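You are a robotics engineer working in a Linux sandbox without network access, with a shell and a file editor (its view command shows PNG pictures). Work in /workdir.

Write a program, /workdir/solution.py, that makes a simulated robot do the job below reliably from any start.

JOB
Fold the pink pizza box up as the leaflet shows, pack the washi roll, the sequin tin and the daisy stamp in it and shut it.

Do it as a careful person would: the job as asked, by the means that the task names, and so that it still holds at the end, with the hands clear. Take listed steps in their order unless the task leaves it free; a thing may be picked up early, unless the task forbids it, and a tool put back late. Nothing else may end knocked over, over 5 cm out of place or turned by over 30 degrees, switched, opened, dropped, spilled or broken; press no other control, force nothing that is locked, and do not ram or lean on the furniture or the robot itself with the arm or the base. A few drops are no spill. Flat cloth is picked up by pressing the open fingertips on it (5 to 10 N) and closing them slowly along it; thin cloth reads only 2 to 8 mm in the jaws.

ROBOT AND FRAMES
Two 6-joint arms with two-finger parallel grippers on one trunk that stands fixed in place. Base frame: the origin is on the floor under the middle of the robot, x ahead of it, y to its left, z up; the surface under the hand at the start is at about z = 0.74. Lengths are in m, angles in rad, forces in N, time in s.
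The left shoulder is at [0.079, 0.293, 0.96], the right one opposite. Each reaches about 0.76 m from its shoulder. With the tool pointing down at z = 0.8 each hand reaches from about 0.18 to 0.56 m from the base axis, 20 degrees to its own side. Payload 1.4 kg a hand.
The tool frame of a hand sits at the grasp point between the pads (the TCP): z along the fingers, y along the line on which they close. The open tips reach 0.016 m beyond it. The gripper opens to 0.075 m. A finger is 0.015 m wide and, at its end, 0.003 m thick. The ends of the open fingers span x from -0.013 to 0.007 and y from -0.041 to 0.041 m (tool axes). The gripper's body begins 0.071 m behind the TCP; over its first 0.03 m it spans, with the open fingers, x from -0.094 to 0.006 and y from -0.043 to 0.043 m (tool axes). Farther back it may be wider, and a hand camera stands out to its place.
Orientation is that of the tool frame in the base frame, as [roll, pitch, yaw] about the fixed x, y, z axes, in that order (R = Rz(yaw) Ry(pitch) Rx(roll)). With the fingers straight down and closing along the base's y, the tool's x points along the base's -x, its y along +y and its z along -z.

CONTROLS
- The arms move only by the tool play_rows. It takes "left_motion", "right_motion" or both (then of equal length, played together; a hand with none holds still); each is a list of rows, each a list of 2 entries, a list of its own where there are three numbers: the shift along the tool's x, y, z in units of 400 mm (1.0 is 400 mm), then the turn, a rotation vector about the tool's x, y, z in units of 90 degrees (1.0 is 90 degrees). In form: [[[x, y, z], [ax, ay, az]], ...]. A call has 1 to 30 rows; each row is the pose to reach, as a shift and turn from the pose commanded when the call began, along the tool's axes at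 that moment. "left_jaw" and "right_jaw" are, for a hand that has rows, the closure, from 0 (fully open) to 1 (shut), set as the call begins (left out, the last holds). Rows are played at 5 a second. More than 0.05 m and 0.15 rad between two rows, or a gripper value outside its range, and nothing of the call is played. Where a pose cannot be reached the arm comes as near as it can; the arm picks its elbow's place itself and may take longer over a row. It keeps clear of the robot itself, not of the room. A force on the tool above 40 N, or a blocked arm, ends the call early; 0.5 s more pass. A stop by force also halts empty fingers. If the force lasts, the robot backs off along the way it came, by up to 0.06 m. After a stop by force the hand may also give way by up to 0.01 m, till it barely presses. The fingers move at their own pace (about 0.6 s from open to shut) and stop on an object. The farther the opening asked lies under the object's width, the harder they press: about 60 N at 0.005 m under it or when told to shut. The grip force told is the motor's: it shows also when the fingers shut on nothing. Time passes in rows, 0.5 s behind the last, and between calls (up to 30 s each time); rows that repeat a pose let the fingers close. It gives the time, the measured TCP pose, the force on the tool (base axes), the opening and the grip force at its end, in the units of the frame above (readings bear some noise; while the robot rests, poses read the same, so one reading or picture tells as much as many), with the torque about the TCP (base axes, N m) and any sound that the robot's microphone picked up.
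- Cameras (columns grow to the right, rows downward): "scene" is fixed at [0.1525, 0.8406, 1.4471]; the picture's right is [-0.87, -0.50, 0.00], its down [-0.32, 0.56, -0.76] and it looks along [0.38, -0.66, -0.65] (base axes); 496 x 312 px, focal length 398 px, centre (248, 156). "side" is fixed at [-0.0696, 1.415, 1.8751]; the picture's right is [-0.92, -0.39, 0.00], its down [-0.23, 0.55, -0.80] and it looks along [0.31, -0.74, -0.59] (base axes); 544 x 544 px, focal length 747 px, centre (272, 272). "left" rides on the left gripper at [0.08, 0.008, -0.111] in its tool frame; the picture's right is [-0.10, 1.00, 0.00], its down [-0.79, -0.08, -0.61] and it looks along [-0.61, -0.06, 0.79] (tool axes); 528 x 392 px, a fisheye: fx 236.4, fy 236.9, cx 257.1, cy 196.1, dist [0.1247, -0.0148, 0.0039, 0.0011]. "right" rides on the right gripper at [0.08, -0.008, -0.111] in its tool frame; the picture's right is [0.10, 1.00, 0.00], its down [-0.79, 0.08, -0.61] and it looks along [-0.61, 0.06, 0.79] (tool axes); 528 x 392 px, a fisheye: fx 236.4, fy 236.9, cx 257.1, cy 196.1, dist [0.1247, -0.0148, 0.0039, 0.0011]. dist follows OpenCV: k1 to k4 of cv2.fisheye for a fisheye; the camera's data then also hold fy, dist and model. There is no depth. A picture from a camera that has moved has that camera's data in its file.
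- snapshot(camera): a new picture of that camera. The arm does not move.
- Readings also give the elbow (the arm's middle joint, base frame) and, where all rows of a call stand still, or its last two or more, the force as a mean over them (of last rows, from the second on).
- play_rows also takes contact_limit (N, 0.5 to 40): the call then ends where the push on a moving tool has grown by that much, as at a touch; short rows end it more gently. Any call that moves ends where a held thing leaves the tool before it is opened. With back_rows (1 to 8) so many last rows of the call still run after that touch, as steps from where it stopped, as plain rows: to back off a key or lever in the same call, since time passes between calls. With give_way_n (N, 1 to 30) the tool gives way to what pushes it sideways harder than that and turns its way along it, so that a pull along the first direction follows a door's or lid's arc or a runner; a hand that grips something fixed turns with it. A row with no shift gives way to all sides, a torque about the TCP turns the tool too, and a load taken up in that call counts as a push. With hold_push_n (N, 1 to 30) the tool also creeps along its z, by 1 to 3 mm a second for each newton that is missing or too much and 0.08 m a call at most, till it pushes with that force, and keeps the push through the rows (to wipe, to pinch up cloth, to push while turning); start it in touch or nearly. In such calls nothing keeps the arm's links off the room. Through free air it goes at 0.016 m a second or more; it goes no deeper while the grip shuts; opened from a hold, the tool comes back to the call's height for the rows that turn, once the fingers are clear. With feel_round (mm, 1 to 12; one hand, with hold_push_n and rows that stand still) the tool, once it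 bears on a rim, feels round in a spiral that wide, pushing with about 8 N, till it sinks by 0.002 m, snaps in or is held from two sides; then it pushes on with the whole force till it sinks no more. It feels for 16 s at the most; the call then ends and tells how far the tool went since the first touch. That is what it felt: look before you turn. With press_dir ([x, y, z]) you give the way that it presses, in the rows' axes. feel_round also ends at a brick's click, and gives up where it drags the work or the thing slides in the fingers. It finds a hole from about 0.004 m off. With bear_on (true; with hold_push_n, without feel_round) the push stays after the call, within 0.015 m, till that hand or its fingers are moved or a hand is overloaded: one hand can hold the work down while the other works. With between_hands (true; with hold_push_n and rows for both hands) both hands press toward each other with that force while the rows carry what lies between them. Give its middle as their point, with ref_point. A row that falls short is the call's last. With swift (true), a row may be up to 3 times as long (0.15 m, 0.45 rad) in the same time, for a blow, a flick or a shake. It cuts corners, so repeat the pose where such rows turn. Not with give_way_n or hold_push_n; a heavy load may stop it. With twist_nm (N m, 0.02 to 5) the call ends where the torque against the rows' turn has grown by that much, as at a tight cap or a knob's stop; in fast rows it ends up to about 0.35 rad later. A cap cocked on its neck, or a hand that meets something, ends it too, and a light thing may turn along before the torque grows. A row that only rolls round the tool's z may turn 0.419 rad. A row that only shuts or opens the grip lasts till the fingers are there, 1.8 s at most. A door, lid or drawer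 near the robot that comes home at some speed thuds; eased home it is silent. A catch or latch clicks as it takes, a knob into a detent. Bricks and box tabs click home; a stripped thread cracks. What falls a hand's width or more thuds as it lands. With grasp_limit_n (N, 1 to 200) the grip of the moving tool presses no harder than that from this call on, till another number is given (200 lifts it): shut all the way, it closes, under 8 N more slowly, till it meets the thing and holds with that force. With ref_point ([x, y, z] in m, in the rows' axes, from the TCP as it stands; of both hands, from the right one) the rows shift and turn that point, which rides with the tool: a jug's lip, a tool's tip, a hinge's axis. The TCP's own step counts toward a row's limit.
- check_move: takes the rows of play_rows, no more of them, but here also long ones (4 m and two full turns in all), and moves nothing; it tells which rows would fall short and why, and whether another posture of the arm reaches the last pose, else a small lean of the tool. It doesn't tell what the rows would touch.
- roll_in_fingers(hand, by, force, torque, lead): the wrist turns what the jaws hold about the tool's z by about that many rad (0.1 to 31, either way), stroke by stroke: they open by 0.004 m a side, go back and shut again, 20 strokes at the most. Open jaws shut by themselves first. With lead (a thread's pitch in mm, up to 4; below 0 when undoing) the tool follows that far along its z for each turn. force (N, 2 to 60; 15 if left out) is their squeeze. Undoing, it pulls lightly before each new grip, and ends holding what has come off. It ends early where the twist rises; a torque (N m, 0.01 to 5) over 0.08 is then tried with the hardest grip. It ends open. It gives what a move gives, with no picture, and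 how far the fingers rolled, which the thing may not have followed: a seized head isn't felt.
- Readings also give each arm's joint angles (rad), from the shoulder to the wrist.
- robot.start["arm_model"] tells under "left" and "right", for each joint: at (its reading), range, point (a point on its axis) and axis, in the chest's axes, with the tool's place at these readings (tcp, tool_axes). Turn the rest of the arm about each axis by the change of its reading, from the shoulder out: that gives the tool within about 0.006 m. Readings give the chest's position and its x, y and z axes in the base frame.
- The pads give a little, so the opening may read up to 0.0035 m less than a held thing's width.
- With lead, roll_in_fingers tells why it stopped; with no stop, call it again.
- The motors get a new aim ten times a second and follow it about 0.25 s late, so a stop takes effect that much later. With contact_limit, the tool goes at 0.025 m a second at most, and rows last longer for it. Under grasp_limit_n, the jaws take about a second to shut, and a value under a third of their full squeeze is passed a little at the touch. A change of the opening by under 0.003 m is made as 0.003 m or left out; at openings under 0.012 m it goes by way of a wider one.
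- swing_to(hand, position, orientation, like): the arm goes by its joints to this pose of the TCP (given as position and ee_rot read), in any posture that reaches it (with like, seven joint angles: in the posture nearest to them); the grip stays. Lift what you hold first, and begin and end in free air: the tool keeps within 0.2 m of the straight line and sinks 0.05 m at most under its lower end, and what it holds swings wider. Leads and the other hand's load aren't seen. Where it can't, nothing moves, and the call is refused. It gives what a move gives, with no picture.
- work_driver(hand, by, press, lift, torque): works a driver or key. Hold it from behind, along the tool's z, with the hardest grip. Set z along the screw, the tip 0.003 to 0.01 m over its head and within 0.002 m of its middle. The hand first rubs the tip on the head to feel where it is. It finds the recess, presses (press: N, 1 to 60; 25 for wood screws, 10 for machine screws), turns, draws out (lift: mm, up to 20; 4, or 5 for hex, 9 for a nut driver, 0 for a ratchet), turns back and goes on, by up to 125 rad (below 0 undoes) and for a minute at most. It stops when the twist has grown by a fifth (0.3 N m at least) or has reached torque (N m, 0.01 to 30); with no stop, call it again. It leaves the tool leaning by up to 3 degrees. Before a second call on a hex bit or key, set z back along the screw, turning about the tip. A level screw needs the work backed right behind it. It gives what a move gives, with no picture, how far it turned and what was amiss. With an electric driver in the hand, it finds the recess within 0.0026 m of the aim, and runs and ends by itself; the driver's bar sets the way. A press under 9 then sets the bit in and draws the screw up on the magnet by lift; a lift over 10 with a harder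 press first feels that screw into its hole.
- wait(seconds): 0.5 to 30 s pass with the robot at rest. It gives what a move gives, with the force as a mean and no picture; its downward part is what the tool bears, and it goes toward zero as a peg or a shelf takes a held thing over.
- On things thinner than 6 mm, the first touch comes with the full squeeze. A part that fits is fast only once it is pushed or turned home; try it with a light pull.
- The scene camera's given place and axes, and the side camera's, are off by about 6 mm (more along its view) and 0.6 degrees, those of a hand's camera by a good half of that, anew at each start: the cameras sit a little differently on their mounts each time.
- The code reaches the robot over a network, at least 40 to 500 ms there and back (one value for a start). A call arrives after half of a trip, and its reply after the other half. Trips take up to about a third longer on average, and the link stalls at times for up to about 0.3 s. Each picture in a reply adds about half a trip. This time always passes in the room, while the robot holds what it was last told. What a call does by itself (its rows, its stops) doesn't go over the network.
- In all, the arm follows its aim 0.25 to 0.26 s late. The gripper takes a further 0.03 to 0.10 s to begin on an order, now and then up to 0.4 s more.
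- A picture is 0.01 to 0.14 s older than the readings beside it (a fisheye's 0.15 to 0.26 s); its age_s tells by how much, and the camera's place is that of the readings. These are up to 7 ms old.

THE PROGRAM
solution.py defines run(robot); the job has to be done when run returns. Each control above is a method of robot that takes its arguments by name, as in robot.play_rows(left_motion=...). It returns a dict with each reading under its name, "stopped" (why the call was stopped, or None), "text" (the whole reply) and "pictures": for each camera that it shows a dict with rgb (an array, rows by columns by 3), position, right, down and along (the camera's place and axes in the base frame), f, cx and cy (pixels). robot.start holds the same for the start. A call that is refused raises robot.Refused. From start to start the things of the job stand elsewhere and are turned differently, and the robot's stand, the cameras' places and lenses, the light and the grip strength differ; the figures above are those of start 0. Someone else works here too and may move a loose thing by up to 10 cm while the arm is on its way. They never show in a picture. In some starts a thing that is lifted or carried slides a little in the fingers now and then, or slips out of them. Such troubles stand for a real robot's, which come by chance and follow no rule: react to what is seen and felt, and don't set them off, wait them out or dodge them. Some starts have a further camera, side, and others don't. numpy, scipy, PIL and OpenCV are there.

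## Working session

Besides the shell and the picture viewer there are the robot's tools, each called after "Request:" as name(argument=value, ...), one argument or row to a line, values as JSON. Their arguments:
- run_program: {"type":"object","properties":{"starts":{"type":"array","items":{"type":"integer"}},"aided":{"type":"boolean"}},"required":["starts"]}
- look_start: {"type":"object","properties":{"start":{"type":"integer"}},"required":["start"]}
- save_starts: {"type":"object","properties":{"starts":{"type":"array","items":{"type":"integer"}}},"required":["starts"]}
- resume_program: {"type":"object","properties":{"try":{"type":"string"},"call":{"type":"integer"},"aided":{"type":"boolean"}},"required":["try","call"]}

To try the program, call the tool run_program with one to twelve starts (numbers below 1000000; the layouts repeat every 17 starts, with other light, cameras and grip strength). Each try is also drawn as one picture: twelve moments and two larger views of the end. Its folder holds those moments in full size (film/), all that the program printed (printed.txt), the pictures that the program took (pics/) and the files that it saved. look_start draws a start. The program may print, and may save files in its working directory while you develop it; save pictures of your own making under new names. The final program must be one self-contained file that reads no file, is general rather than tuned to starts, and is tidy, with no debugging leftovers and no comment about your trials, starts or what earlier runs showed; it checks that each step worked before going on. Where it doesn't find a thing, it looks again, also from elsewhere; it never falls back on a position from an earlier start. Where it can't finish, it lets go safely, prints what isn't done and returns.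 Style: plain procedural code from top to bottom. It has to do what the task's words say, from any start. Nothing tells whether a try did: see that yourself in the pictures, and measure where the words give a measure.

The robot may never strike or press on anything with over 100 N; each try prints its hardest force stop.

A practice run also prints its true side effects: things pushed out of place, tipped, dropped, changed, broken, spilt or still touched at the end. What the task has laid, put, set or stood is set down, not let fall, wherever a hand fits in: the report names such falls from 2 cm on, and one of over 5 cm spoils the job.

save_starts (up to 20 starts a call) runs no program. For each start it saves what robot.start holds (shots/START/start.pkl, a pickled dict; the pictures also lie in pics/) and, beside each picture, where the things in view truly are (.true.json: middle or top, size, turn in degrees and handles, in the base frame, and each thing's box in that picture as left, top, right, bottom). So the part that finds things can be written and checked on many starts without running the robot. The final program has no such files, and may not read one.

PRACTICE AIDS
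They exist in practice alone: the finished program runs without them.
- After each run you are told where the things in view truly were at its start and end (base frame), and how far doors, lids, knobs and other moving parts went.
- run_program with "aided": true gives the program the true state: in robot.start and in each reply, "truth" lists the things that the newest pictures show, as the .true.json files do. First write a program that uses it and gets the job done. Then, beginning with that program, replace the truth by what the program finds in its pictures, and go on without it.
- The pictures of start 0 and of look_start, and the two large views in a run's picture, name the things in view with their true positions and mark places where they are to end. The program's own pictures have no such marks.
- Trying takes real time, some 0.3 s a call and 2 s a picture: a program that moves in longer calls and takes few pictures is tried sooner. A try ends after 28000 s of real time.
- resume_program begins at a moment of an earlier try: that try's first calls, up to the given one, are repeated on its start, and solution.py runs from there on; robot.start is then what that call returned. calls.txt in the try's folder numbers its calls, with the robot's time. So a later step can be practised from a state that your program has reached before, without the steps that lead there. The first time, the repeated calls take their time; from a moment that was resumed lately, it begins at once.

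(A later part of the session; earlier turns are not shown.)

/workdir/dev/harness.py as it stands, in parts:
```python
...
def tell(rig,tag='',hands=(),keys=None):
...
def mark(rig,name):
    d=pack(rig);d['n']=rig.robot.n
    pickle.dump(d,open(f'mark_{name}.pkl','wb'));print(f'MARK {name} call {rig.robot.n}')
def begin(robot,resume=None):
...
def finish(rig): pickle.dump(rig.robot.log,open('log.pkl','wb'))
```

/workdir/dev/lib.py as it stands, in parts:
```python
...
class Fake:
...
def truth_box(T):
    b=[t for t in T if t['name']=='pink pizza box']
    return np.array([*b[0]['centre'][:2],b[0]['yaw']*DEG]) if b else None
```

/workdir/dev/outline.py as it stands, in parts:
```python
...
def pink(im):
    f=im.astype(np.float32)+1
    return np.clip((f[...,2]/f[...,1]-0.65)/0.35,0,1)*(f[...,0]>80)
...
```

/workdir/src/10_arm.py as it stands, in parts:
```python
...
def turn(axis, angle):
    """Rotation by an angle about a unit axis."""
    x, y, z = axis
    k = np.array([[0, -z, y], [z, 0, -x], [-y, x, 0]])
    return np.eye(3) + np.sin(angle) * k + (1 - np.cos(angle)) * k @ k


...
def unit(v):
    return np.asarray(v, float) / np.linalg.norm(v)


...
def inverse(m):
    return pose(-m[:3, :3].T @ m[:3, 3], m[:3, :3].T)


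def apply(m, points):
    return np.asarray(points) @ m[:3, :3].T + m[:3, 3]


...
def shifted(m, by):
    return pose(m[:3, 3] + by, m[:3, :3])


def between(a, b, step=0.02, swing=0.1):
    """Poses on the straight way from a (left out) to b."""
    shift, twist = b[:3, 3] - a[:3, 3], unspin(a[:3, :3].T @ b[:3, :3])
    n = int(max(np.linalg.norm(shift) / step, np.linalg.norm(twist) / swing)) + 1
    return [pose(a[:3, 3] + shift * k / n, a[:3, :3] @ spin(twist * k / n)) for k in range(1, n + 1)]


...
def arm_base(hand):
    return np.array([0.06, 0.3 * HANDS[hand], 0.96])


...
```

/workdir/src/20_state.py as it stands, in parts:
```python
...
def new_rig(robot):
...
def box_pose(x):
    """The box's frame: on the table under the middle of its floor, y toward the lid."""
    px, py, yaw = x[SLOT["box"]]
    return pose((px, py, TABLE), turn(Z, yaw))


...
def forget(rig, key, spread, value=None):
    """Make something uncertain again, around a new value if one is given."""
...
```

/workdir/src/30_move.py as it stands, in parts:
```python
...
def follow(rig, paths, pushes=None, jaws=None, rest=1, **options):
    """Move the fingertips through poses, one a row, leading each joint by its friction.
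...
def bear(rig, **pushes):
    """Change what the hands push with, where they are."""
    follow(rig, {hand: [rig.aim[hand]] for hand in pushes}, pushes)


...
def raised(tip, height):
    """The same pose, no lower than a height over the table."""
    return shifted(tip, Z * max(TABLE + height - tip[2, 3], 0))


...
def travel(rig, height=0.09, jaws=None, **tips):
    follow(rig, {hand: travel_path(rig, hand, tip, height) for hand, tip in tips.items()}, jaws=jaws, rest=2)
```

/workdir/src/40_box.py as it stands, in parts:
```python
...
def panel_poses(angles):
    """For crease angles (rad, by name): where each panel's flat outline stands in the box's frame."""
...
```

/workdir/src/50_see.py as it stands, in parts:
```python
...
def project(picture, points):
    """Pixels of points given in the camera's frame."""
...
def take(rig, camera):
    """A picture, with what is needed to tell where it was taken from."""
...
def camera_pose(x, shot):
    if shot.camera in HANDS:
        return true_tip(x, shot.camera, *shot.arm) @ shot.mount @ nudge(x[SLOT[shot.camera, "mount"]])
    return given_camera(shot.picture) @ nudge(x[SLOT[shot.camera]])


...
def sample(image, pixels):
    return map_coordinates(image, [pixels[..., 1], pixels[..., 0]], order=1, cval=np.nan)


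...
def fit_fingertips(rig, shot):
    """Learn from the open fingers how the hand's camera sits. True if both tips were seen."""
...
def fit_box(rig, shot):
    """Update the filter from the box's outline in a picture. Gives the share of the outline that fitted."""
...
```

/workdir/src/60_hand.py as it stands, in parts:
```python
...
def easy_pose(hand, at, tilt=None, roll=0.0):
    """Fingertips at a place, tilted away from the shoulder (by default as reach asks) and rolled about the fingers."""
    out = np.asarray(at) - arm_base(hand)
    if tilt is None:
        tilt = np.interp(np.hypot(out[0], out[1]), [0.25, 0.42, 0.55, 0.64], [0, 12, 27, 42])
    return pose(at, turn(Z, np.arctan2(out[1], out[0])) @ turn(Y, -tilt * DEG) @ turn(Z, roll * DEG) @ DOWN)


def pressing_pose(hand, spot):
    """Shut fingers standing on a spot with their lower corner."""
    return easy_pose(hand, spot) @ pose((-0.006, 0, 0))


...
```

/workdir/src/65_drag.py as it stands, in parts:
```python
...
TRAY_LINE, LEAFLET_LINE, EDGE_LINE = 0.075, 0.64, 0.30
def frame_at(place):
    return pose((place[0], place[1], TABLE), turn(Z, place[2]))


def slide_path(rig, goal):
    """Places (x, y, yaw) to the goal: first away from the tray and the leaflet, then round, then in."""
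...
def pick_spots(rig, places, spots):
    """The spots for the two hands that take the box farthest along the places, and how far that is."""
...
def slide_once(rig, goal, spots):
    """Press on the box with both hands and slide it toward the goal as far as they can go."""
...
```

```bash
cd /workdir; cat src/60_hand.py src/62_look.py src/65_drag.py; cat dev/harness.py dev/lib.py dev/mont.py; cat solution.py
```

```text
# ---------------------------------------------------------------- placing a hand

def hand_pose(hand, at, pointing, closing):
    """Fingertips at a place, pointing one way and closing along another; the wrist the easier way round."""
    z = unit(pointing)
    y = unit(closing - (closing @ z) * z)
    choices = [pose(at, np.array([np.cross(s * y, z), s * y, z]).T) for s in (1, -1)]
    return max(choices, key=lambda tip: joint_room(hand, tip))


def easy_pose(hand, at, tilt=None, roll=0.0):
    """Fingertips at a place, tilted away from the shoulder (by default as reach asks) and rolled about the fingers."""
    out = np.asarray(at) - arm_base(hand)
    if tilt is None:
        tilt = np.interp(np.hypot(out[0], out[1]), [0.25, 0.42, 0.55, 0.64], [0, 12, 27, 42])
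    return pose(at, turn(Z, np.arctan2(out[1], out[0])) @ turn(Y, -tilt * DEG) @ turn(Z, roll * DEG) @ DOWN)


def pressing_pose(hand, spot):
    """Shut fingers standing on a spot with their lower corner."""
    return easy_pose(hand, spot) @ pose((-0.006, 0, 0))


def parked(hand):
    return easy_pose(hand, (0.27, 0.42 * HANDS[hand], 0.93), 0)


HAND_BALLS = np.array([[-8, 0, -15, 18], [-25, 0, -45, 32], [-25, 20, -85, 40], [-25, -20, -85, 40], [-70, 20, -85, 38],
                       [-70, -20, -85, 38], [-44, 0, -135, 32], [-44, 0, -185, 36], [25, 0, -142, 20],
                       [55, 0, -142, 20], [86, 0, -138, 22]]) * MM


def arm_balls(hand, tip):
    """Middles and radii of balls that cover a hand and its forearm."""
    places, rots, _ = links(hand, joints_for(hand, tip))
    arm = [places[4] + rots[3][:, 0] * 0.06] + list(np.linspace(places[2], places[3], 6))
    return np.vstack([apply(tip, HAND_BALLS[:, :3]), arm]), np.r_[HAND_BALLS[:, 3], np.full(len(arm), 0.045)]


def arm_gap(left, right):
    """The free distance between the two arms, given as balls."""
    return (np.linalg.norm(left[0][:, None] - right[0], axis=2) - left[1][:, None] - right[1]).min()
# ---------------------------------------------------------------- looking

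def look(rig, *cameras):
    """Fit the box in new pictures. Gives the best share of its outline that fitted."""
    return max(fit_box(rig, take(rig, camera)) for camera in cameras)


def learn_arms(rig):
    """Show each hand's camera the box from several postures, which tells that arm's errors."""
    for hand in ("right", "left"):
        middle = box_pose(rig.x)[:3, 3]
        out = middle - arm_base(hand)
        spot = middle - unit(out * [1, 1, 0]) * max(0.06, np.hypot(out[0], out[1]) - 0.52)
        for tilt, roll, height in ((20, 0, 0.16), (30, -60, 0.10), (35, 50, 0.08), (25, 0, 0.07)):
            travel(rig, 0.07, **{hand: easy_pose(hand, spot + Z * height, tilt, roll)})
            shot = take(rig, hand)
            if height > 0.15:
                fit_fingertips(rig, shot)
            fit_box(rig, shot)
        if hand == "right":
            travel(rig, right=easy_pose(hand, (0.33, -0.15, 0.88)))
# ---------------------------------------------------------------- sliding the box about

TRAY_LINE, LEAFLET_LINE, EDGE_LINE = 0.075, 0.64, 0.30


def frame_at(place):
    return pose((place[0], place[1], TABLE), turn(Z, place[2]))


def slide_path(rig, goal):
    """Places (x, y, yaw) to the goal: first away from the tray and the leaflet, then round, then in."""
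    here = rig.x[SLOT["box"]].copy()
    goal = np.array([goal[0], goal[1], here[2] + (goal[2] - here[2] + np.pi) % (2 * np.pi) - np.pi])
    panels = panel_poses(dict(zip(HINGES, rig.x[HINGE_SLOTS])))
    corners = np.vstack([apply(panels[name], OUTLINES[name]) for name in PANELS])
    marks = [here]
    for place in np.linspace(here, goal, int(abs(goal[2] - here[2]) / 0.1) + 1, endpoint=False):
        spread = apply(frame_at(place), corners)
        marks.append(place + [min(LEAFLET_LINE - spread[:, 0].max(), 0), max(TRAY_LINE - spread[:, 1].min(), 0), 0])
    marks.append(goal)
    return [place for a, b in zip(marks, marks[1:])
            for place in np.linspace(a, b, int(np.linalg.norm((b - a) * [1, 1, 0.15]) / 0.012) + 2)[1:]]


def pick_spots(rig, places, spots):
    """The spots for the two hands that take the box farthest along the places, and how far that is."""
    frames = [box_pose(rig.x)] + [frame_at(place) for place in places]
    balls = {hand: [] for hand in HANDS}
    for hand in HANDS:
        for spot in spots:
            balls[hand].append([])
            for frame in frames:
                at = apply(frame, spot)
                tip = pressing_pose(hand, at)
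                if at[0] < EDGE_LINE or joint_room(hand, tip) < 0.1:
                    break
                balls[hand][-1].append(arm_balls(hand, tip))
    best = (0, 0, None, None)
    for left, left_balls in zip(spots, balls["left"]):
        for right, right_balls in zip(spots, balls["right"]):
            gaps = [arm_gap(a, b) for a, b in zip(left_balls, right_balls)]
            count = np.argmax(np.array(gaps + [0]) < 0.025) - 1
            apart = np.linalg.norm(left - right)
            if apart > 0.11 and (count, -abs(apart - 0.2)) > best[:2]:
                best = (count, -abs(apart - 0.2), left, right)
    if best[0] < 1:
        raise Trouble("the box lies where the two hands can't slide it")
    return {"left": best[2], "right": best[3]}, best[0]


def slide_once(rig, goal, spots):
    """Press on the box with both hands and slide it toward the goal as far as they can go."""
    places = slide_path(rig, goal)
    chosen, count = pick_spots(rig, places, [np.array([x, y, 2.8]) * MM for x, y in spots])
    down = {hand: pressing_pose(hand, apply(box_pose(rig.x), spot)) for hand, spot in chosen.items()}
    travel(rig, jaws={"left": 1, "right": 1}, **{hand: shifted(tip, 0.015 * Z) for hand, tip in down.items()})
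    follow(rig, {hand: between(rig.aim[hand], tip, 0.004) for hand, tip in down.items()})
    bear(rig, left=-6 * Z, right=-6 * Z)
    follow(rig, {hand: [pressing_pose(hand, apply(frame_at(place), spot)) for place in places[:count]]
                 for hand, spot in chosen.items()})
    bear(rig, left=NO_PUSH, right=NO_PUSH)
    follow(rig, {hand: between(rig.aim[hand], raised(rig.aim[hand], 0.09), 0.012) for hand in HANDS})
    forget(rig, "box", [0.008, 0.008, 0.08], places[count - 1])
    print(chosen, count, len(places))
import sys,pickle,time,os,traceback
import lib
from lib import *
SHORT={'left side':'Ls','right side':'Rs','left front ear':'Lfe','right front ear':'Rfe','left back ear':'Lbe','right back ear':'Rbe','front wall':'fw','wall top':'top','inner wall':'in','back wall':'bw','lid':'lid','left lid wing':'Lw','right lid wing':'Rw','lid flap':'flap'}
class Spy:
    def __init__(s,robot): s.r=robot;s.start=robot.start;s.Refused=robot.Refused;s.n=0;s.log=[];s.truth=robot.start.get('truth',[]);s.rig=None;s.t=robot.start['time']
    def __getattr__(s,name):
        def f(**kw):
            s.n+=1
            r=getattr(s.r,name)(**kw)
            if 'truth' in r: s.truth=r['truth']
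            s.t=r.get('time',s.t)
            odd=[k+': '+str(r[k]) for k in r if 'sound' in k or 'heard' in k or 'micro' in k]
            if odd: print('   [%d]'%s.n,odd)
            s.log.append(dict(n=s.n,name=name,kw=kw,r={k:v for k,v in r.items() if k!='text'},rig=pack(s.rig) if s.rig else None))
            return r
        return f
def pack(rig):
    import copy
    return {k:copy.deepcopy(v) for k,v in vars(rig).items() if k!='robot'}
def angles(rig):
    return {SHORT[t['name'][15:]]:t['now'] for t in rig.robot.truth if 'now' in t}
def tell(rig,tag='',hands=(),keys=None):
    a=angles(rig);b=[t for t in rig.robot.truth if t['name']=='pink pizza box']
    s=f"[{rig.robot.n} {rig.robot.t:.0f}s] {tag} "+' '.join(f'{k}={a[k]:.0f}' for k in SHORT.values() if k in a and (abs(a[k])>0.9 if keys is None else k in keys))
    if b: s+=f" box {b[0]['centre'][0]*1e3:.0f},{b[0]['centre'][1]*1e3:.0f},{b[0]['yaw']:.0f}"+(f" tilt {b[0]['tilt']}" if b[0]['tilt'] else '')
    B=inverse(box_pose(rig.x))
    if b:
        e=rig.x[SLOT['box']]-truth_box(rig.robot.truth);s+=f" est{e[0]*1e3:+.0f}{e[1]*1e3:+.0f}{((e[2]/DEG+180)%360-180):+.0f}"
    for h in hands:
        p=(B@tip_pose(rig,h))[:3,3]*1e3;e=p-(B@rig.aim[h])[:3,3]*1e3
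        s+=f" |{h[0]} at {p[0]:.0f},{p[1]:.0f},{p[2]:.1f} err {e[0]:.1f},{e[1]:.1f},{e[2]:.1f} F {np.round(B[:3,:3]@rig.reply[h+'_wrist_force']).astype(int)}"
    print(s)
def mark(rig,name):
    d=pack(rig);d['n']=rig.robot.n
    pickle.dump(d,open(f'mark_{name}.pkl','wb'));print(f'MARK {name} call {rig.robot.n}')
def begin(robot,resume=None):
    spy=Spy(robot)
    if resume:
        d=pickle.load(open('/workdir/runs/%s/mark_%s.pkl'%resume,'rb'));spy.n=d.pop('n')
        rig=SimpleNamespace(robot=spy,**d)
        if not hasattr(rig,'push'): rig.push={'left':np.zeros(3),'right':-Z*8}
        if 'left_position' in robot.start: rig.reply=robot.start
    else: rig=new_rig(spy)
    spy.rig=rig
    return rig
def finish(rig): pickle.dump(rig.robot.log,open('log.pkl','wb'))
import glob
for _f in sorted(glob.glob('/workdir/src/*.py')): exec(compile(open(_f).read(),_f,'exec'))
np.set_printoptions(precision=4,suppress=True,linewidth=200)
def save(n,im): cv2.imwrite('/workdir/v/'+n+'.png',im[...,::-1])
class Fake:
    def __init__(s,start): s.start=start;s.pics=start['pictures']
    def snapshot(s,camera): return {'pictures':s.pics}
def overlay(rig,shot,s=1,x=None,full=False):
    x=rig.x if x is None else x
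    im=cv2.resize(shot.picture['rgb'],None,fx=s,fy=s,interpolation=cv2.INTER_CUBIC)
    px=silhouette(x,shot)[2]
    if full: px=project(shot.picture,apply(inverse(camera_pose(x,shot)),edge_places(x,EDGE_POINT,EDGE_PANEL)))
    for u,v in (px+0.5)*s:
        if 1<=u<im.shape[1]-1 and 1<=v<im.shape[0]-1: im[int(v),int(u)]=(0,0,255);im[int(v)-(s>1),int(u)]=(0,0,255)
    return im
def truth_box(T):
    b=[t for t in T if t['name']=='pink pizza box']
    return np.array([*b[0]['centre'][:2],b[0]['yaw']*DEG]) if b else None
import sys,glob,cv2,numpy as np
run=sys.argv[1];sel=sys.argv[2];sc=float(sys.argv[3]) if len(sys.argv)>3 else 1;cols=int(sys.argv[4]) if len(sys.argv)>4 else 3
d=glob.glob(f'/workdir/runs/{run}*')[0]
fs=[f for f in sorted(glob.glob(d+'/pics/*.png')) if not f.split('/')[-1].startswith('000')]
if sel=='film': fs=sorted(glob.glob(d+'/film/*.png'))
else: fs=eval('fs[%s]'%sel) if ':' in sel else [fs[int(i)] for i in sel.split(',')]
ims=[]
for f in fs:
    im=cv2.imread(f)
    if 'left' in f or 'right' in f: im=im[:300]
    im=cv2.resize(im,None,fx=sc,fy=sc,interpolation=cv2.INTER_CUBIC if sc>=1 else cv2.INTER_AREA)
    cv2.putText(im,f.split('/')[-1][:-4],(4,14),0,0.5,(0,255,0),1);ims.append(im)
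H=max(i.shape[0] for i in ims);W=max(i.shape[1] for i in ims)
ims=[np.pad(i,((0,H-i.shape[0]),(0,W-i.shape[1]),(0,0))) for i in ims]
while len(ims)%cols: ims.append(ims[0]*0)
cv2.imwrite('/workdir/v/a.png',np.vstack([np.hstack(ims[i:i+cols]) for i in range(0,len(ims),cols)]))
import sys; sys.path.insert(0,'/workdir/dev')
from harness import *
def run(robot):
    rig=begin(robot,('017_start14','placed'))
    try: work(rig)
    finally: finish(rig)
def work(rig):
    rig.x[SLOT['box']]=truth_box(rig.robot.truth)
    travel(rig,right=parked('right'))
    h='left';sgn=1
    for jaw,tilt,roll,F in ((1,0,0,8),(0.3,0,0,8),(1,25,0,8),(1,-12,0,8),(1,25,90,8),(0.5,25,90,8),(1,25,0,18),(1,0,0,3),(1,0,0,18)):
        b0=truth_box(rig.robot.truth)
        m=easy_pose(h,np.array([b0[0]-0.02,b0[1],TABLE+0.004+(0.008 if jaw==0.5 else 0)]),tilt,roll)
        travel(rig,0.03,jaws={h:jaw},left=shifted(m,0.012*Z));go(rig,h,m,step=0.004);bear(rig,left=-F*Z)
        b0=truth_box(rig.robot.truth);p0=tip_pose(rig,h)[:3,3]
        go(rig,h,shifted(m,sgn*0.06*Y),step=0.008)
        b1=truth_box(rig.robot.truth);p1=tip_pose(rig,h)[:3,3];f=rig.reply['left_wrist_force']
        bear(rig,left=NO_PUSH)
        b2=truth_box(rig.robot.truth);p2=tip_pose(rig,h)[:3,3]
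        print(jaw,tilt,roll,F,'hand',((p1-p0)*1e3).round(),((p2-p0)*1e3).round(),'box',((b1-b0)*[1e3,1e3,57]).round(),((b2-b0)*[1e3,1e3,57]).round(),f)
        go(rig,h,shifted(rig.aim[h],0.02*Z),step=0.007)
        sgn=1 if b2[1]<0.28 else -1
```

View /workdir/start0/pics/000_side.png

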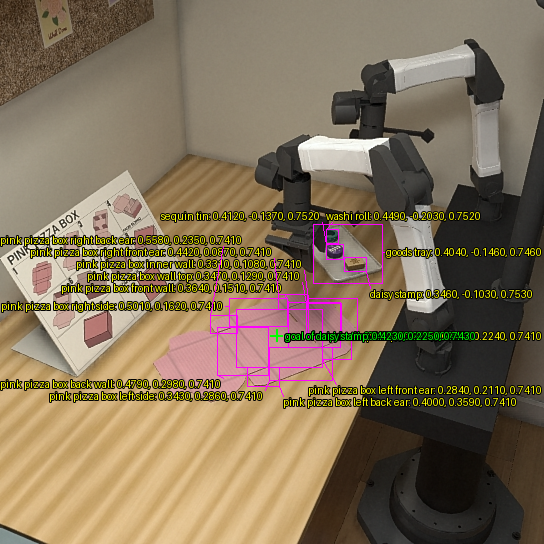

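```bash
cd /workdir; ls runs runs/017_start14 runs/015_start8; cat runs/015_start8/printed.txt | head -60; cat shots/0/pics/*scene*.true.json | head -c 5000; ls v
```

```text
runs:
002_start0
003_start0
004_start16
004_start8
005_start16
006_start4
007_start8
008_start8
009_start8
010_start8
011_start8
012_start8
013_start8
014_start8
015_start8
016_start8
017_start12
017_start14
018_start14

runs/015_start8:
calls.txt
film
film.png
log.pkl
mark_folded.pkl
pics
printed.txt
solution.py

runs/017_start14:
calls.txt
film
film.png
log.pkl
mark_placed.pkl
pics
printed.txt
solution.py
[75 166s] off [-134.7  -13.    44.5] F[ 1. -5.  1.] Ls=51 Rs=1 box 378,119,-89
[76 168s] off [-141.1   -0.2   27.6] F[ 2. -3.  1.] Ls=51 Rs=1 box 378,119,-89
[79 173s] arc 100 [-74.   -1.9  34.4] F[-5.  4. -3.] Ls=100 Rs=1 box 378,119,-89
[80 176s] off [-136.    -0.    27.8] F[ 2. -4.  1.] Ls=54 Rs=1 box 379,119,-89
[82 181s] arc 120 [-61.2  -2.6  32.3] F[-3. -0.  3.] Ls=121 Rs=1 box 379,119,-89
[83 185s] off [-137.2   -0.1   26.2] F[ 2. -4.  1.] Ls=62 Rs=1 box 379,119,-89
[85 190s] arc 140 [-53.4  -1.5  27.2] F[-4.  2.  2.] Ls=136 Rs=1 Lfe=-2 Lbe=-2 box 379,119,-89
[86 201s] held [-53.4  -1.5  27.1] F[-4.  2.  2.] Ls=136 Rs=1 Lfe=-3 Lbe=-3 box 379,119,-89
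[87 204s] off [-137.    -0.4   25.7] F[ 1. -5.  2.] Ls=80 Rs=1 Lfe=-1 Lbe=-1 box 379,119,-89
[89 209s] arc 160 [-49.5  -2.3  24.9] F[-6. -3.  8.] Ls=142 Rs=1 Lfe=-13 Lbe=-13 box 379,119,-89
[90 213s] off [-135.7    1.8   26.4] F[ 2. -3.  1.] Ls=82 Rs=1 Lfe=-3 Lbe=-3 box 379,119,-89
[92 218s] arc 175 [-51.3  -1.   24.9] F[-13.  -3.  17.] Ls=138 Rs=1 Lfe=-10 Lbe=-10 box 379,119,-89
[93 221s] off [-137.     0.5   27.4] F[ 1. -4.  2.] Ls=82 Rs=1 Lfe=-3 Lbe=-3 box 379,119,-89
[94 247s] wait [-137.5    0.1   26.8] F[ 1. -3.  2.] Ls=82 Rs=1 Lfe=-3 Lbe=-3 box 379,119,-89
MARK folded call 96
{"time_s": 0.0, "things": [{"name": "pink pizza box", "centre": [0.422, 0.224, 0.741], "size": [0.153, 0.138, 0.003], "yaw": -38.0, "tilt": 0, "foot_top_z": [0.74, 0.743], "box": [247, 166, 325, 225]}, {"name": "washi roll", "centre": [0.449, -0.203, 0.752], "size": [0.044, 0.044, 0.016], "yaw": 47.0, "tilt": 0, "foot_top_z": [0.744, 0.76], "box": [339, 98, 346, 109]}, {"name": "pink pizza box inside", "top": [0.423, 0.225, 0.743], "size": [0.126, 0.101], "yaw": -38.0}, {"name": "sequin tin", "centre": [0.412, -0.137, 0.752], "size": [0.046, 0.046, 0.017], "yaw": 59.0, "tilt": 0, "foot_top_z": [0.744, 0.761], "box": [334, 110, 350, 123]}, {"name": "daisy stamp", "centre": [0.346, -0.103, 0.753], "size": [0.048, 0.032, 0.018], "yaw": 39.0, "tilt": 0, "foot_top_z": [0.744, 0.762], "box": [350, 123, 370, 135]}, {"name": "pink pizza box front wall", "centre": [0.364, 0.151, 0.741], "moves": "turns", "axis": [-0.79, 0.62, 0.0], "pivot": [0.379, 0.17, 0.741], "now": -0.0, "shut_open": [90.0, 0.0], "box": [296, 161, 343, 208]}, {"name": "pink pizza box wall top", "centre": [0.347, 0.129, 0.741], "moves": "turns", "axis": [-0.79, 0.62, 0.0], "pivot": [0.35, 0.132, 0.741], "now": -0.0, "shut_open": [90.0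, 0.0], "box": [313, 162, 345, 201]}, {"name": "pink pizza box inner wall", "centre": [0.331, 0.108, 0.741], "handles": [[0.321, 0.096, 0.741]], "moves": "turns", "axis": [-0.79, 0.62, 0.0], "pivot": [0.345, 0.127, 0.741], "now": 0.0, "shut_open": [90.0, 0.0], "box": [316, 158, 360, 200]}, {"name": "pink pizza box left front ear", "centre": [0.284, 0.211, 0.741], "handles": [[0.278, 0.188, 0.741]], "moves": "turns", "axis": [-0.79, 0.62, 0.0], "pivot": [0.302, 0.235, 0.741], "now": -0.0, "shut_open": [90.0, 0.0], "box": [325, 201, 354, 222]}, {"name": "pink pizza box left side", "centre": [0.343, 0.286, 0.741], "moves": "turns", "axis": [0.62, 0.79, 0.0], "pivot": [0.362, 0.271, 0.741], "now": -0.0, "shut_open": [90.0, 0.0], "box": [272, 208, 335, 240]}, {"name": "pink pizza box right front ear", "centre": [0.442, 0.087, 0.741], "handles": [[0.425, 0.072, 0.741]], "moves": "turns", "axis": [-0.79, 0.62, 0.0], "pivot": [0.461, 0.11, 0.741], "now": -0.0, "shut_open": [90.0, 0.0], "box": [288, 152, 314, 166]}, {"name": "pink pizza box right side", "centre": [0.501, 0.162, 0.741], "moves": "turns", "axis": [-0.62, -0.79, 0.0], "pivot": [0.482, 0.177, 0.741], "now": -0.0, "shut_open": [90.0, 0.0], "box": [241, 155, 295, 180]}, {"name": "goods tray", "centre": [0.404, -0.146, 0.746], "size": [0.14, 0.23, 0.012], "yaw": 47.0, "tilt": 0, "foot_top_z": [0.74, 0.752], "box": [325, 93, 385, 145]}, {"name": "pink pizza box back wall", "centre": [0.479, 0.298, 0.741], "moves": "turns", "axis": [0.79, -0.62, 0.0], "pivot": [0.465, 0.279, 0.741], "now": -0.0, "shut_open": [90.0, 0.0], "box": [228, 180, 271, 231]}, {"name": "pink pizza box left back ear", "centre": [0.4, 0.359, 0.741], "handles": [[0.42, 0.369, 0.741]], "moves": "turns", "axis": [0.79, -0.62, 0.0], "pivot": [0.383, 0.338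, 0.741], "now": 0.0, "shut_open": [90.0, 0.0], "box": [250, 225, 281, 245]}, {"name": "pink pizza box right back ear", "centre": [0.558, 0.235, 0.741], "handles": [[0.567, 0.254, 0.741]], "moves": "turns", "axis": [0.79, -0.62, 0.0], "pivot": [0.542, 0.213, 0.741], "now": 0.0, "shut_open": [90.0, 0.0], "box": [223, 168, 247, 185]}]}a.png
all_scene_a.png
all_scene_b.png
all_side.png
s0_left.png
s0_right.png
s0_scene.png
s0_side.png
```

```bash
cd /workdir; sed -i 's/return easy_pose(hand, (0.27, 0.42 \* HANDS\[hand\], 0.93), 0)/return easy_pose(hand, (0.3, 0.45 if hand == "left" else -0.2, 0.93), 0)/' src/60_hand.py; grep -n -A1 "def parked" src/60_hand.py
```

```text
24:def parked(hand):
25-    return easy_pose(hand, (0.3, 0.45 if hand == "left" else -0.2, 0.93), 0)
```

Request:
resume_program(
  try="017_start14",
  call=28,
  aided=true,
)

```text
start 14: the program ran to its end; ended at 189 s after 55 calls; force stops 0; side effects: none; picture: runs/019_start14/film.png
truly, at the start (base frame, m): pink pizza box middle [0.46, 0.279, 0.741], turned -160.0 degrees; washi roll middle [0.593, -0.082, 0.752], turned 99.0 degrees; pink pizza box inside top [0.461, 0.277, 0.743], turned -160.0 degrees; sequin tin middle [0.518, -0.07, 0.752], turned 111.0 degrees; daisy stamp middle [0.45, -0.101, 0.753], turned 91.0 degrees; pink pizza box right back ear middle [0.398, 0.157, 0.741], turned to 0.0 degrees (shut 90.0, open 0.0); pink pizza box right side middle [0.366, 0.244, 0.741], turned to -0.0 degrees (shut 90.0, open 0.0); goods tray middle [0.52, -0.082, 0.746], turned 99.0 degrees; pink pizza box right lid wing middle [0.439, 0.075, 0.741], turned to 0.0 degrees (shut 90.0, open 0.0); pink pizza box right front ear middle [0.333, 0.333, 0.741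], turned to -0.0 degrees (shut 90.0, open 0.0); pink pizza box back wall middle [0.492, 0.191, 0.741], turned to -0.0 degrees (shut 90.0, open 0.0); pink pizza box lid flap middle [0.551, 0.03, 0.741], turned to 0.0 degrees (shut 90.0, open 0.0); pink pizza box lid middle [0.522, 0.108, 0.741], turned to 0.0 degrees (shut 90.0, open 0.0); pink pizza box front wall middle [0.428, 0.366, 0.741], turned to -0.0 degrees (shut 90.0, open 0.0); pink pizza box wall top middle [0.419, 0.392, 0.741], turned to -0.0 degrees (shut 90.0, open 0.0); pink pizza box inner wall middle [0.41, 0.417, 0.741], turned to 0.0 degrees (shut 90.0, open 0.0)
truly, at the end (base frame, m): pink pizza box middle [0.41, 0.283, 0.742], turned -123.0 degrees; washi roll middle [0.593, -0.082, 0.752], turned 99.0 degrees; pink pizza box inside top [0.411, 0.282, 0.743], turned -123.0 degrees; sequin tin middle [0.518, -0.07, 0.752], turned 111.0 degrees; daisy stamp middle [0.45, -0.101, 0.753], turned 91.0 degrees; pink pizza box front wall middle [0.331, 0.333, 0.742], turned to 0.0 degrees (shut 90.0, open 0.0); pink pizza box wall top middle [0.308, 0.348, 0.742], turned to -0.0 degrees (shut 90.0, open 0.0); pink pizza box left side middle [0.464, 0.368, 0.742], turned to 0.5 degrees (shut 90.0, open 0.0); pink pizza box right side middle [0.355, 0.198, 0.742], turned to 0.4 degrees (shut 90.0, open 0.0); pink pizza box inner wall middle [0.286, 0.363, 0.742], turned to 0.0 degrees (shut 90.0, open 0.0); pink pizza box left front ear middle [0.384, 0.419, 0.742], turned to 0.1 degrees (shut 90.0, open 0.0); pink pizza box right front ear middle [0.276, 0.25, 0.742], turned to 0.3 degrees (shut 90.0, open 0.0); pink pizza box back wall middle [0.488, 0.233, 0.742], turned to -0.0 degrees (shut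 90.0, open 0.0); pink pizza box left back ear middle [0.542, 0.317, 0.742], turned to 0.3 degrees (shut 90.0, open 0.0); pink pizza box right back ear middle [0.434, 0.148, 0.742], turned to 0.3 degrees (shut 90.0, open 0.0); pink pizza box lid middle [0.562, 0.185, 0.741], turned to 0.0 degrees (shut 90.0, open 0.0)
truly, parts that move: pink pizza box right back ear turns from 90 (shut) to 0 (open) degrees: 0 at the start, 0 to 0.3 on the way, 0.3 at the end; pink pizza box right side turns from 90 (shut) to 0 (open) degrees: -0 at the start, -0 to 0.4 on the way, 0.4 at the end; pink pizza box right lid wing turns from 90 (shut) to 0 (open) degrees: 0 at the start, 0 to 0.1 on the way, 0.1 at the end; pink pizza box right front ear turns from 90 (shut) to 0 (open) degrees: -0 at the start, -0 to 0.3 on the way, 0.3 at the end; pink pizza box back wall turns from 90 (shut) to 0 (open) degrees: -0 at the start, -0 to 0.1 on the way, -0 at the end; pink pizza box lid flap turns from 90 (shut) to 0 (open) degrees: 0 at the start, 0 to 0 on the way, 0 at the end; pink pizza box lid turns from 90 (shut) to 0 (open) degrees: 0 at the start, -0.1 to 0 on the way, 0 at the end; pink pizza box front wall turns from 90 (shut) to 0 (open) degrees: -0 at the start, -0 to 0.2 on the way, 0 at the end
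1 0 0 8 hand [ 5. 42. -0.] [ 4. 59. -0.] box [ 3. 34. -2.] [ 3. 38. -2.] [2.3, -5.2, 6.7]
0.3 0 0 8 hand [  2. -37.   2.] [ -0. -55.   1.] box [  1. -32.   1.] [ -1. -43.   2.] [-1.8, 5.9, 11.5]
1 25 0 8 hand [ 1. 36. -0.] [ 1. 39. -1.] box [ 1. 26. -2.] [ 2. 28. -2.] [0.0, -4.7, 6.1]
1 -12 0 8 hand [ 6. 42. -0.] [ 5. 61.  1.] box [ 4. 31. -1.] [ 4. 37. -1.] [-2.8, -5.0, 9.6]
1 25 90 8 hand [  2. -41.   1.] [  0. -54.   2.] box [  5. -32.   2.] [  5. -34.   3.] [0.2, 4.4, 7.4]
0.5 25 90 8 hand [-6. 37.  0.] [-4. 45. -1.] box [-3. 27. -2.] [-1. 33. -3.] [-2.1, -5.3, 10.6]
1 25 0 18 hand [ 3. -3.  4.] [  7. -30.   3.] box [0. 0. 0.] [  5. -21.   1.] [-1.6, 11.4, 21.5]
1 0 0 3 hand [  1. -51.   0.] [  0. -53.   0.] box [ -1. -37.   2.] [ -1. -38.   2.] [-4.1, 3.4, 5.6]
1 0 0 18 hand [ 2. 14. -1.] [ 3. 51. -0.] box [ 2. 11. -1.] [ 3. 38. -3.] [1.7, -7.6, 14.9]
```

View /workdir/v/all_scene_a.png

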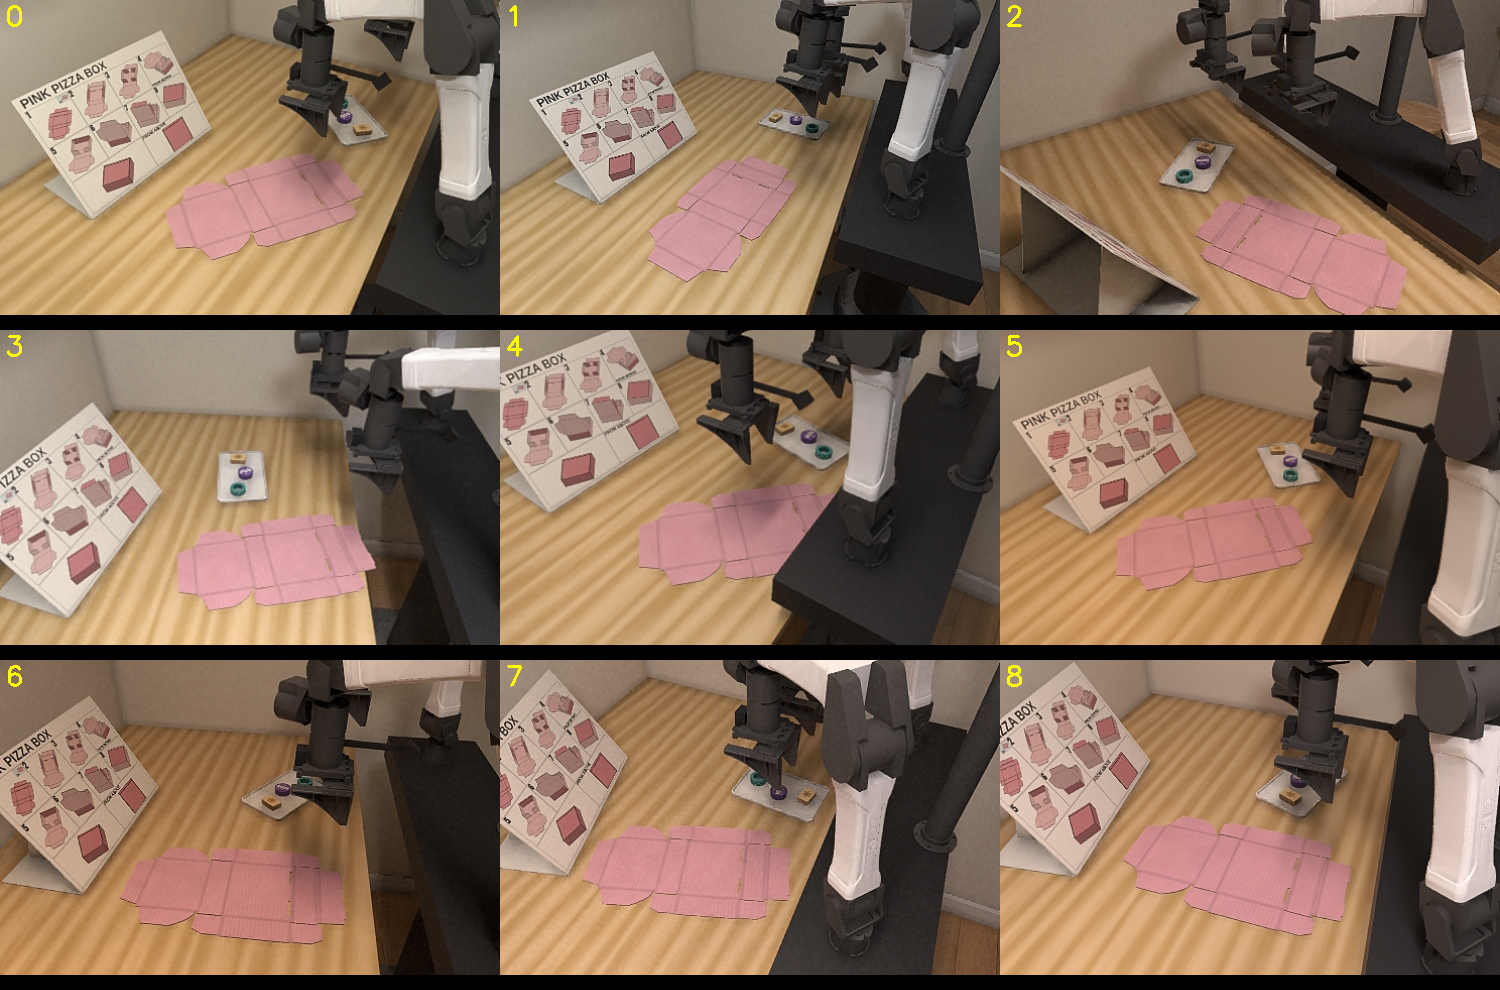

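```bash
cd /workdir; cat runs/017_start14/solution.py; cat dev/t1.py
```

```text
import sys; sys.path.insert(0,'/workdir/dev')
from harness import *
def run(robot):
    rig=begin(robot)
    try: work(rig)
    finally: finish(rig)
FLAT=[(0,y) for y in (-145,-95,-45,0,45,93,140,185,225)]+[(x,y) for x in (-100,100) for y in (-45,0,45)]
def work(rig):
    rig.x[SLOT['box']]=truth_box(rig.robot.truth)
    travel(rig,left=parked('left'),right=parked('right'))
    print(look(rig,'scene'))
    learn_arms(rig);tell(rig,'learnt')
    goal=np.array([0.35,0.21,-90*DEG])
    for k in range(4):
        slide_once(rig,goal,FLAT);tell(rig,'slid')
        print(look(rig,'left','right'));tell(rig,'seen')
        e=rig.x[SLOT['box']]-goal
        if np.hypot(e[0],e[1])<0.01 and abs(e[2])<4*DEG: break
    mark(rig,'placed')
from lib import *
import pickle,json,time
D={h:[] for h in HANDS}
for s in range(17):
    d=pickle.load(open(f'../shots/{s}/start.pkl','rb'));rig=new_rig(Fake(d))
    tb=truth_box(json.load(open(f'../shots/{s}/pics/000_scene.true.json'))['things'])
    rig.x[SLOT['box']]=tb
    o=[]
    for h in HANDS:
        shot=take(rig,h)
        e=project(shot.picture,apply(inverse(shot.mount),OPEN_TIPS))
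        f=[find_fingertip(shot,n) for n in e]
        if all(x is not None for x in f): D[h].append((np.array(f)-e).ravel())
        o.append(fit_fingertips(rig,shot))
    t=time.time()
    sh=[fit_box(rig,take(rig,c)) for c in('scene','side','left','right')]
    print(s,o,np.round(sh,2),np.round((rig.x[SLOT['box']]-tb)*[1e3,1e3,57.3],1),round(time.time()-t,1))
for h in D: print(h,len(D[h]),np.mean(D[h],0),np.std(D[h],0))
```

```bash
cd /workdir/dev; cat > t2.py <<'E'
from lib import *
import pickle,json,time
for s in range(17):
    d=pickle.load(open(f'../shots/{s}/start.pkl','rb'));rig=new_rig(Fake(d))
    tb=truth_box(json.load(open(f'../shots/{s}/pics/000_scene.true.json'))['things'])
    rig.x[SLOT['box']]=tb
    o=''
    for c in rig.fixed_cameras+['left']:
        shot=take(rig,c);B=box_pose(rig.x)
        def st(pts):
            px=project(shot.picture,apply(inverse(camera_pose(rig.x,shot)),apply(B,pts)))
            return [np.nanmedian(sample(i,px)) for i in (shot.pink,shot.red,shot.bright)]
        g=np.array([(x,y,0) for x in np.linspace(-.06,.06,7) for y in np.linspace(-.14,.24,12)])
        o+=' %s %.2f %.2f %.1f / %.2f %.2f |'%(c,*st(g),*st(np.vstack([g*[.1,1,0]+[.15,0,0],g*[.1,1,0]-[.15,0,0]]))[:2])
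    print(s,o)
E
python t2.py 2>/dev/null
```

```text
0  scene -0.01 0.33 5.2 / -0.39 0.20 | side 0.01 0.32 5.1 / -0.39 0.18 | left -0.00 0.31 5.0 / -0.35 0.18 |
1  scene 0.03 0.31 5.1 / -0.30 0.17 | side 0.00 0.34 5.2 / -0.32 0.20 | left 0.02 0.32 5.2 / -0.26 0.21 |
2  scene 0.00 0.38 5.1 / -0.38 0.25 | side 0.01 0.35 5.2 / -0.35 0.23 | left 0.01 0.35 5.2 / -0.33 0.22 |
3  scene 0.04 0.32 5.2 / -0.35 0.19 | side 0.03 0.35 5.1 / -0.37 0.23 | left 0.01 0.34 5.2 / -0.32 0.22 |
4  scene 0.02 0.35 5.0 / -0.35 0.22 | side 0.00 0.38 4.9 / -0.31 0.23 | left 0.02 0.39 5.1 / -0.34 0.25 |
5  scene -0.05 0.43 5.0 / -0.40 0.31 | side -0.05 0.39 5.1 / -0.43 0.27 | left -0.01 0.34 5.0 / -0.37 0.22 |
6  scene -0.06 0.44 5.0 / -0.47 0.32 | side -0.04 0.40 5.0 / -0.45 0.27 | left -0.04 0.38 5.0 / -0.41 0.24 |
7  scene 0.00 0.39 5.1 / -0.36 0.26 | side 0.05 0.31 5.1 / -0.29 0.17 | left 0.04 0.28 5.3 / -0.27 0.16 |
8  scene 0.02 0.39 5.1 / -0.34 0.25 | side 0.02 0.36 5.2 / -0.35 0.24 | left 0.03 0.34 5.2 / -0.32 0.21 |
9  scene 0.03 0.35 5.1 / -0.34 0.22 | side 0.03 0.34 5.1 / -0.35 0.22 | left 0.05 0.31 5.2 / -0.26 0.17 |
10  scene 0.05 0.34 5.1 / -0.32 0.21 | side 0.02 0.35 5.2 / -0.33 0.21 | left 0.01 0.35 5.0 / -0.32 0.21 |
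11  scene 0.02 0.35 5.1 / -0.33 0.21 | side 0.02 0.33 5.2 / -0.35 0.20 | left 0.02 0.36 5.2 / -0.31 0.24 |
12  scene -0.02 0.34 5.3 / -0.39 0.23 | side -0.03 0.36 5.3 / -0.41 0.26 | left -0.03 0.34 5.2 / -0.35 0.24 |
13  scene 0.01 0.39 5.2 / -0.35 0.27 | side 0.01 0.36 5.0 / -0.36 0.22 | left 0.01 0.35 5.3 / -0.32 0.22 |
14  scene -0.03 0.40 5.0 / -0.42 0.28 | side -0.01 0.31 5.2 / -0.40 0.19 | left -0.02 0.30 5.3 / -0.35 0.21 |
15  scene -0.00 0.33 5.2 / -0.38 0.19 | side -0.02 0.34 5.3 / -0.40 0.23 | left -0.02 0.36 5.0 / -0.36 0.23 |
16  scene 0.05 0.36 5.2 / -0.30 0.22 | side 0.04 0.35 5.2 / -0.32 0.23 | left 0.01 0.35 5.1 / -0.33 0.23 |
```

```bash
cd /workdir; cat > src/62_look.py <<'E'
# ---------------------------------------------------------------- looking

CELL = 0.004


def face_points(x):
    """Points spread evenly over all panels, in the box's frame."""
    panels = panel_poses(dict(zip(HINGES, x[HINGE_SLOTS])))
    grid = np.mgrid[-120:121:12, -163:281:12, :1].reshape(3, -1).T * MM
    points = []
    for name, outline in OUTLINES.items():
        contour = outline[:, :2].astype(np.float32)
        points += [apply(panels[name], p) for p in grid if cv2.pointPolygonTest(contour, tuple(p[:2]), False) >= 0]
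    return np.array(points)


def box_votes(x, shot, places):
    """For places in the room: 1 where the picture shows pink there, -1 where it shows wood, else 0."""
    magenta = gaussian_filter(shot.pink + shot.red, 1)
    votes = (shot.bright > 3.8) * (((magenta > 0.2) & (shot.pink < 0.2)) * 1.0 - ((magenta < -0.04) & (shot.pink < -0.18)))
    seen = apply(inverse(camera_pose(x, shot)), places)
    return np.nan_to_num(sample(votes, project(shot.picture, seen))) * (seen[..., 2] > 0.02)


def search_box(rig, shots, reach, swing):
    """Try all places within a reach and a turn of the believed one, and take the one that is most pink."""
    here, points = rig.x[SLOT["box"]].copy(), face_points(rig.x)
    half, margin = int(reach / CELL), int(0.33 / CELL)
    steps = np.arange(-half - margin, half + margin + 1) * CELL
    grid = np.stack(np.meshgrid(here[0] + steps, here[1] + steps, [TABLE], indexing="ij"), -1)[:, :, 0]
    levels = np.round(points[:, 2] / 0.008).astype(int)
    maps = {level: sum(box_votes(rig.x, shot, grid + Z * level * 0.008) for shot in shots).astype(np.float32)
            for level in set(levels)}
    best = (-np.inf, here)
    for yaw in here[2] + np.arange(-swing, swing + 1e-6, 2.5 * DEG):
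        cells = np.round(points @ turn(Z, yaw).T / CELL).astype(int) + margin
        total = sum(maps[level][i:i + 2 * half + 1, j:j + 2 * half + 1] for level, (i, j, _) in zip(levels, cells))
        i, j = np.unravel_index(total.argmax(), total.shape)
        if total[i, j] > best[0]:
            best = (total[i, j], [here[0] + (i - half) * CELL, here[1] + (j - half) * CELL, yaw])
    if best[0] > 0.2 * len(points):
        forget(rig, "box", [0.008, 0.008, 0.05], best[1])


def look(rig, *cameras, reach=0.0, swing=0.6):
    """Fit the box in new pictures, searching for it first if a reach is given. Gives the best share that fitted."""
    shots = [take(rig, camera) for camera in cameras]
    if reach:
        search_box(rig, shots, reach, swing)
    return max([fit_box(rig, shot) for shot in shots])


def learn_arms(rig):
    """Show each hand's camera the box from several postures, which tells that arm's errors."""
    for hand in ("right", "left"):
        middle = box_pose(rig.x)[:3, 3]
        out = middle - arm_base(hand)
        spot = middle - unit(out * [1, 1, 0]) * max(0.06, np.hypot(out[0], out[1]) - 0.52)
        for tilt, roll, height in ((20, 0, 0.16), (30, -60, 0.10), (35, 50, 0.08), (25, 0, 0.07)):
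            travel(rig, 0.07, **{hand: easy_pose(hand, spot + Z * height, tilt, roll)})
            shot = take(rig, hand)
            if height > 0.15:
                fit_fingertips(rig, shot)
            fit_box(rig, shot)
        if hand == "right":
            travel(rig, right=easy_pose(hand, (0.33, -0.15, 0.88)))
E
cd dev; cat > t3.py <<'E'
from lib import *
import pickle,json,time
for s in range(17):
    d=pickle.load(open(f'../shots/{s}/start.pkl','rb'));rig=new_rig(Fake(d))
    tb=truth_box(json.load(open(f'../shots/{s}/pics/000_scene.true.json'))['things'])
    rig.x[SLOT['box']]=[.42,.18,0];t=time.time()
    sh=look(rig,'scene',reach=0.3,swing=np.pi)
    e=(rig.x[SLOT['box']]-tb)*[1e3,1e3,57.3];e[2]=(e[2]+180)%360-180
    print(s,round(sh,2),e.round(1),round(time.time()-t,1))
E
python t3.py
```

```text
0 0.95 [ -0.4 -19.9  -1.2] 2.9
1 0.97 [-1.6 -2.5 -0.5] 3.0
2 0.96 [-0.3  8.2 -0.1] 3.3
3 0.87 [ 0.8 -4.4 -0.8] 3.0
4 0.61 [8.2 6.4 0.2] 3.3
5 0.94 [22.3 -2.3  0.1] 3.4
6 0.88 [ 5.7 -0.9  0.5] 3.4
7 0.93 [10.4 -7.1  0.8] 3.2
8 0.92 [ 5.  -1.6  0.2] 2.9
9 0.92 [-9.4 -6.8  0.2] 3.0
10 0.82 [13.3  4.   0.1] 3.3
11 0.78 [ 2.7 -3.9 -0.6] 3.1
12 0.95 [2.8 0.4 0.2] 2.5
13 0.89 [ 4.2 -7.5  0.3] 2.8
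14 0.95 [5.1 3.8 0. ] 3.4
15 0.93 [ 9.4 -5.8 -0.7] 2.7
16 0.92 [  7.8 -13.4   0. ] 2.5
```

```bash
cd /workdir; python - <<'E'
s=open('src/65_drag.py').read()
i=s.index('def slide_once')
s=s[:i]+'''def slide_once(rig, goal, spots):
    """Press on the box with both hands and slide it toward the goal as far as they can go."""
    places = slide_path(rig, goal)
    chosen, count = pick_spots(rig, places, [np.array([x, y, 2.8]) * MM for x, y in spots])
    frames = [box_pose(rig.x)] + [frame_at(place) for place in places[:count]]
    down = {hand: pressing_pose(hand, apply(frames[0], spot)) for hand, spot in chosen.items()}
    travel(rig, jaws={"left": 1, "right": 1}, **{hand: shifted(tip, 0.015 * Z) for hand, tip in down.items()})
    follow(rig, {hand: between(rig.aim[hand], tip, 0.004) for hand, tip in down.items()})
    bear(rig, left=-DRAG_PUSH * Z, right=-DRAG_PUSH * Z)
    paths, pushes = {}, {}
    for hand, spot in chosen.items():
        track = np.array([apply(frame, spot) for frame in frames])
        moves = np.diff(track, axis=0)
        paths[hand] = [pressing_pose(hand, at) for at in track[1:]]
        pushes[hand] = DRAG_PUSH * (0.6 * moves / (np.linalg.norm(moves, axis=1)[:, None] + 0.001) - Z)
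    follow(rig, paths, pushes)
    bear(rig, left=-DRAG_PUSH * Z, right=-DRAG_PUSH * Z)
    bear(rig, left=NO_PUSH, right=NO_PUSH)
    follow(rig, {hand: between(rig.aim[hand], raised(rig.aim[hand], 0.11), 0.012) for hand in HANDS},
           jaws={"left": 0, "right": 0})
    rig.x[SLOT["box"]] = places[count - 1]
    print(chosen, count, len(places), (places[count - 1] * [1e3, 1e3, 57.3]).round())
'''
s=s.replace("TRAY_LINE, LEAFLET_LINE, EDGE_LINE = 0.075, 0.64, 0.30","TRAY_LINE, LEAFLET_LINE, EDGE_LINE = 0.075, 0.64, 0.30\nDRAG_PUSH = 5.0")
open('src/65_drag.py','w').write(s)
E
cat > solution.py <<'E'
import sys; sys.path.insert(0,'/workdir/dev')
from harness import *
def run(robot):
    rig=begin(robot,('017_start14','placed'))
    try: work(rig)
    finally: finish(rig)
FLAT=[(0,y) for y in (-145,-95,-45,0,45,93,140,185,225)]+[(x,y) for x in (-100,100) for y in (-45,0,45)]
def work(rig):
    print(look(rig,'scene','left','right',reach=0.1));tell(rig,'seen')
    goal=np.array([0.35,0.21,-90*DEG])
    for k in range(4):
        slide_once(rig,goal,FLAT);tell(rig,'slid')
        print(look(rig,'left','right','scene',reach=0.1));tell(rig,'seen')
        e=rig.x[SLOT['box']]-goal;e[2]=(e[2]+np.pi)%(2*np.pi)-np.pi
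        if np.hypot(e[0],e[1])<0.01 and abs(e[2])<4*DEG: break
    mark(rig,'placed')
E
```

```text
(no output)
```

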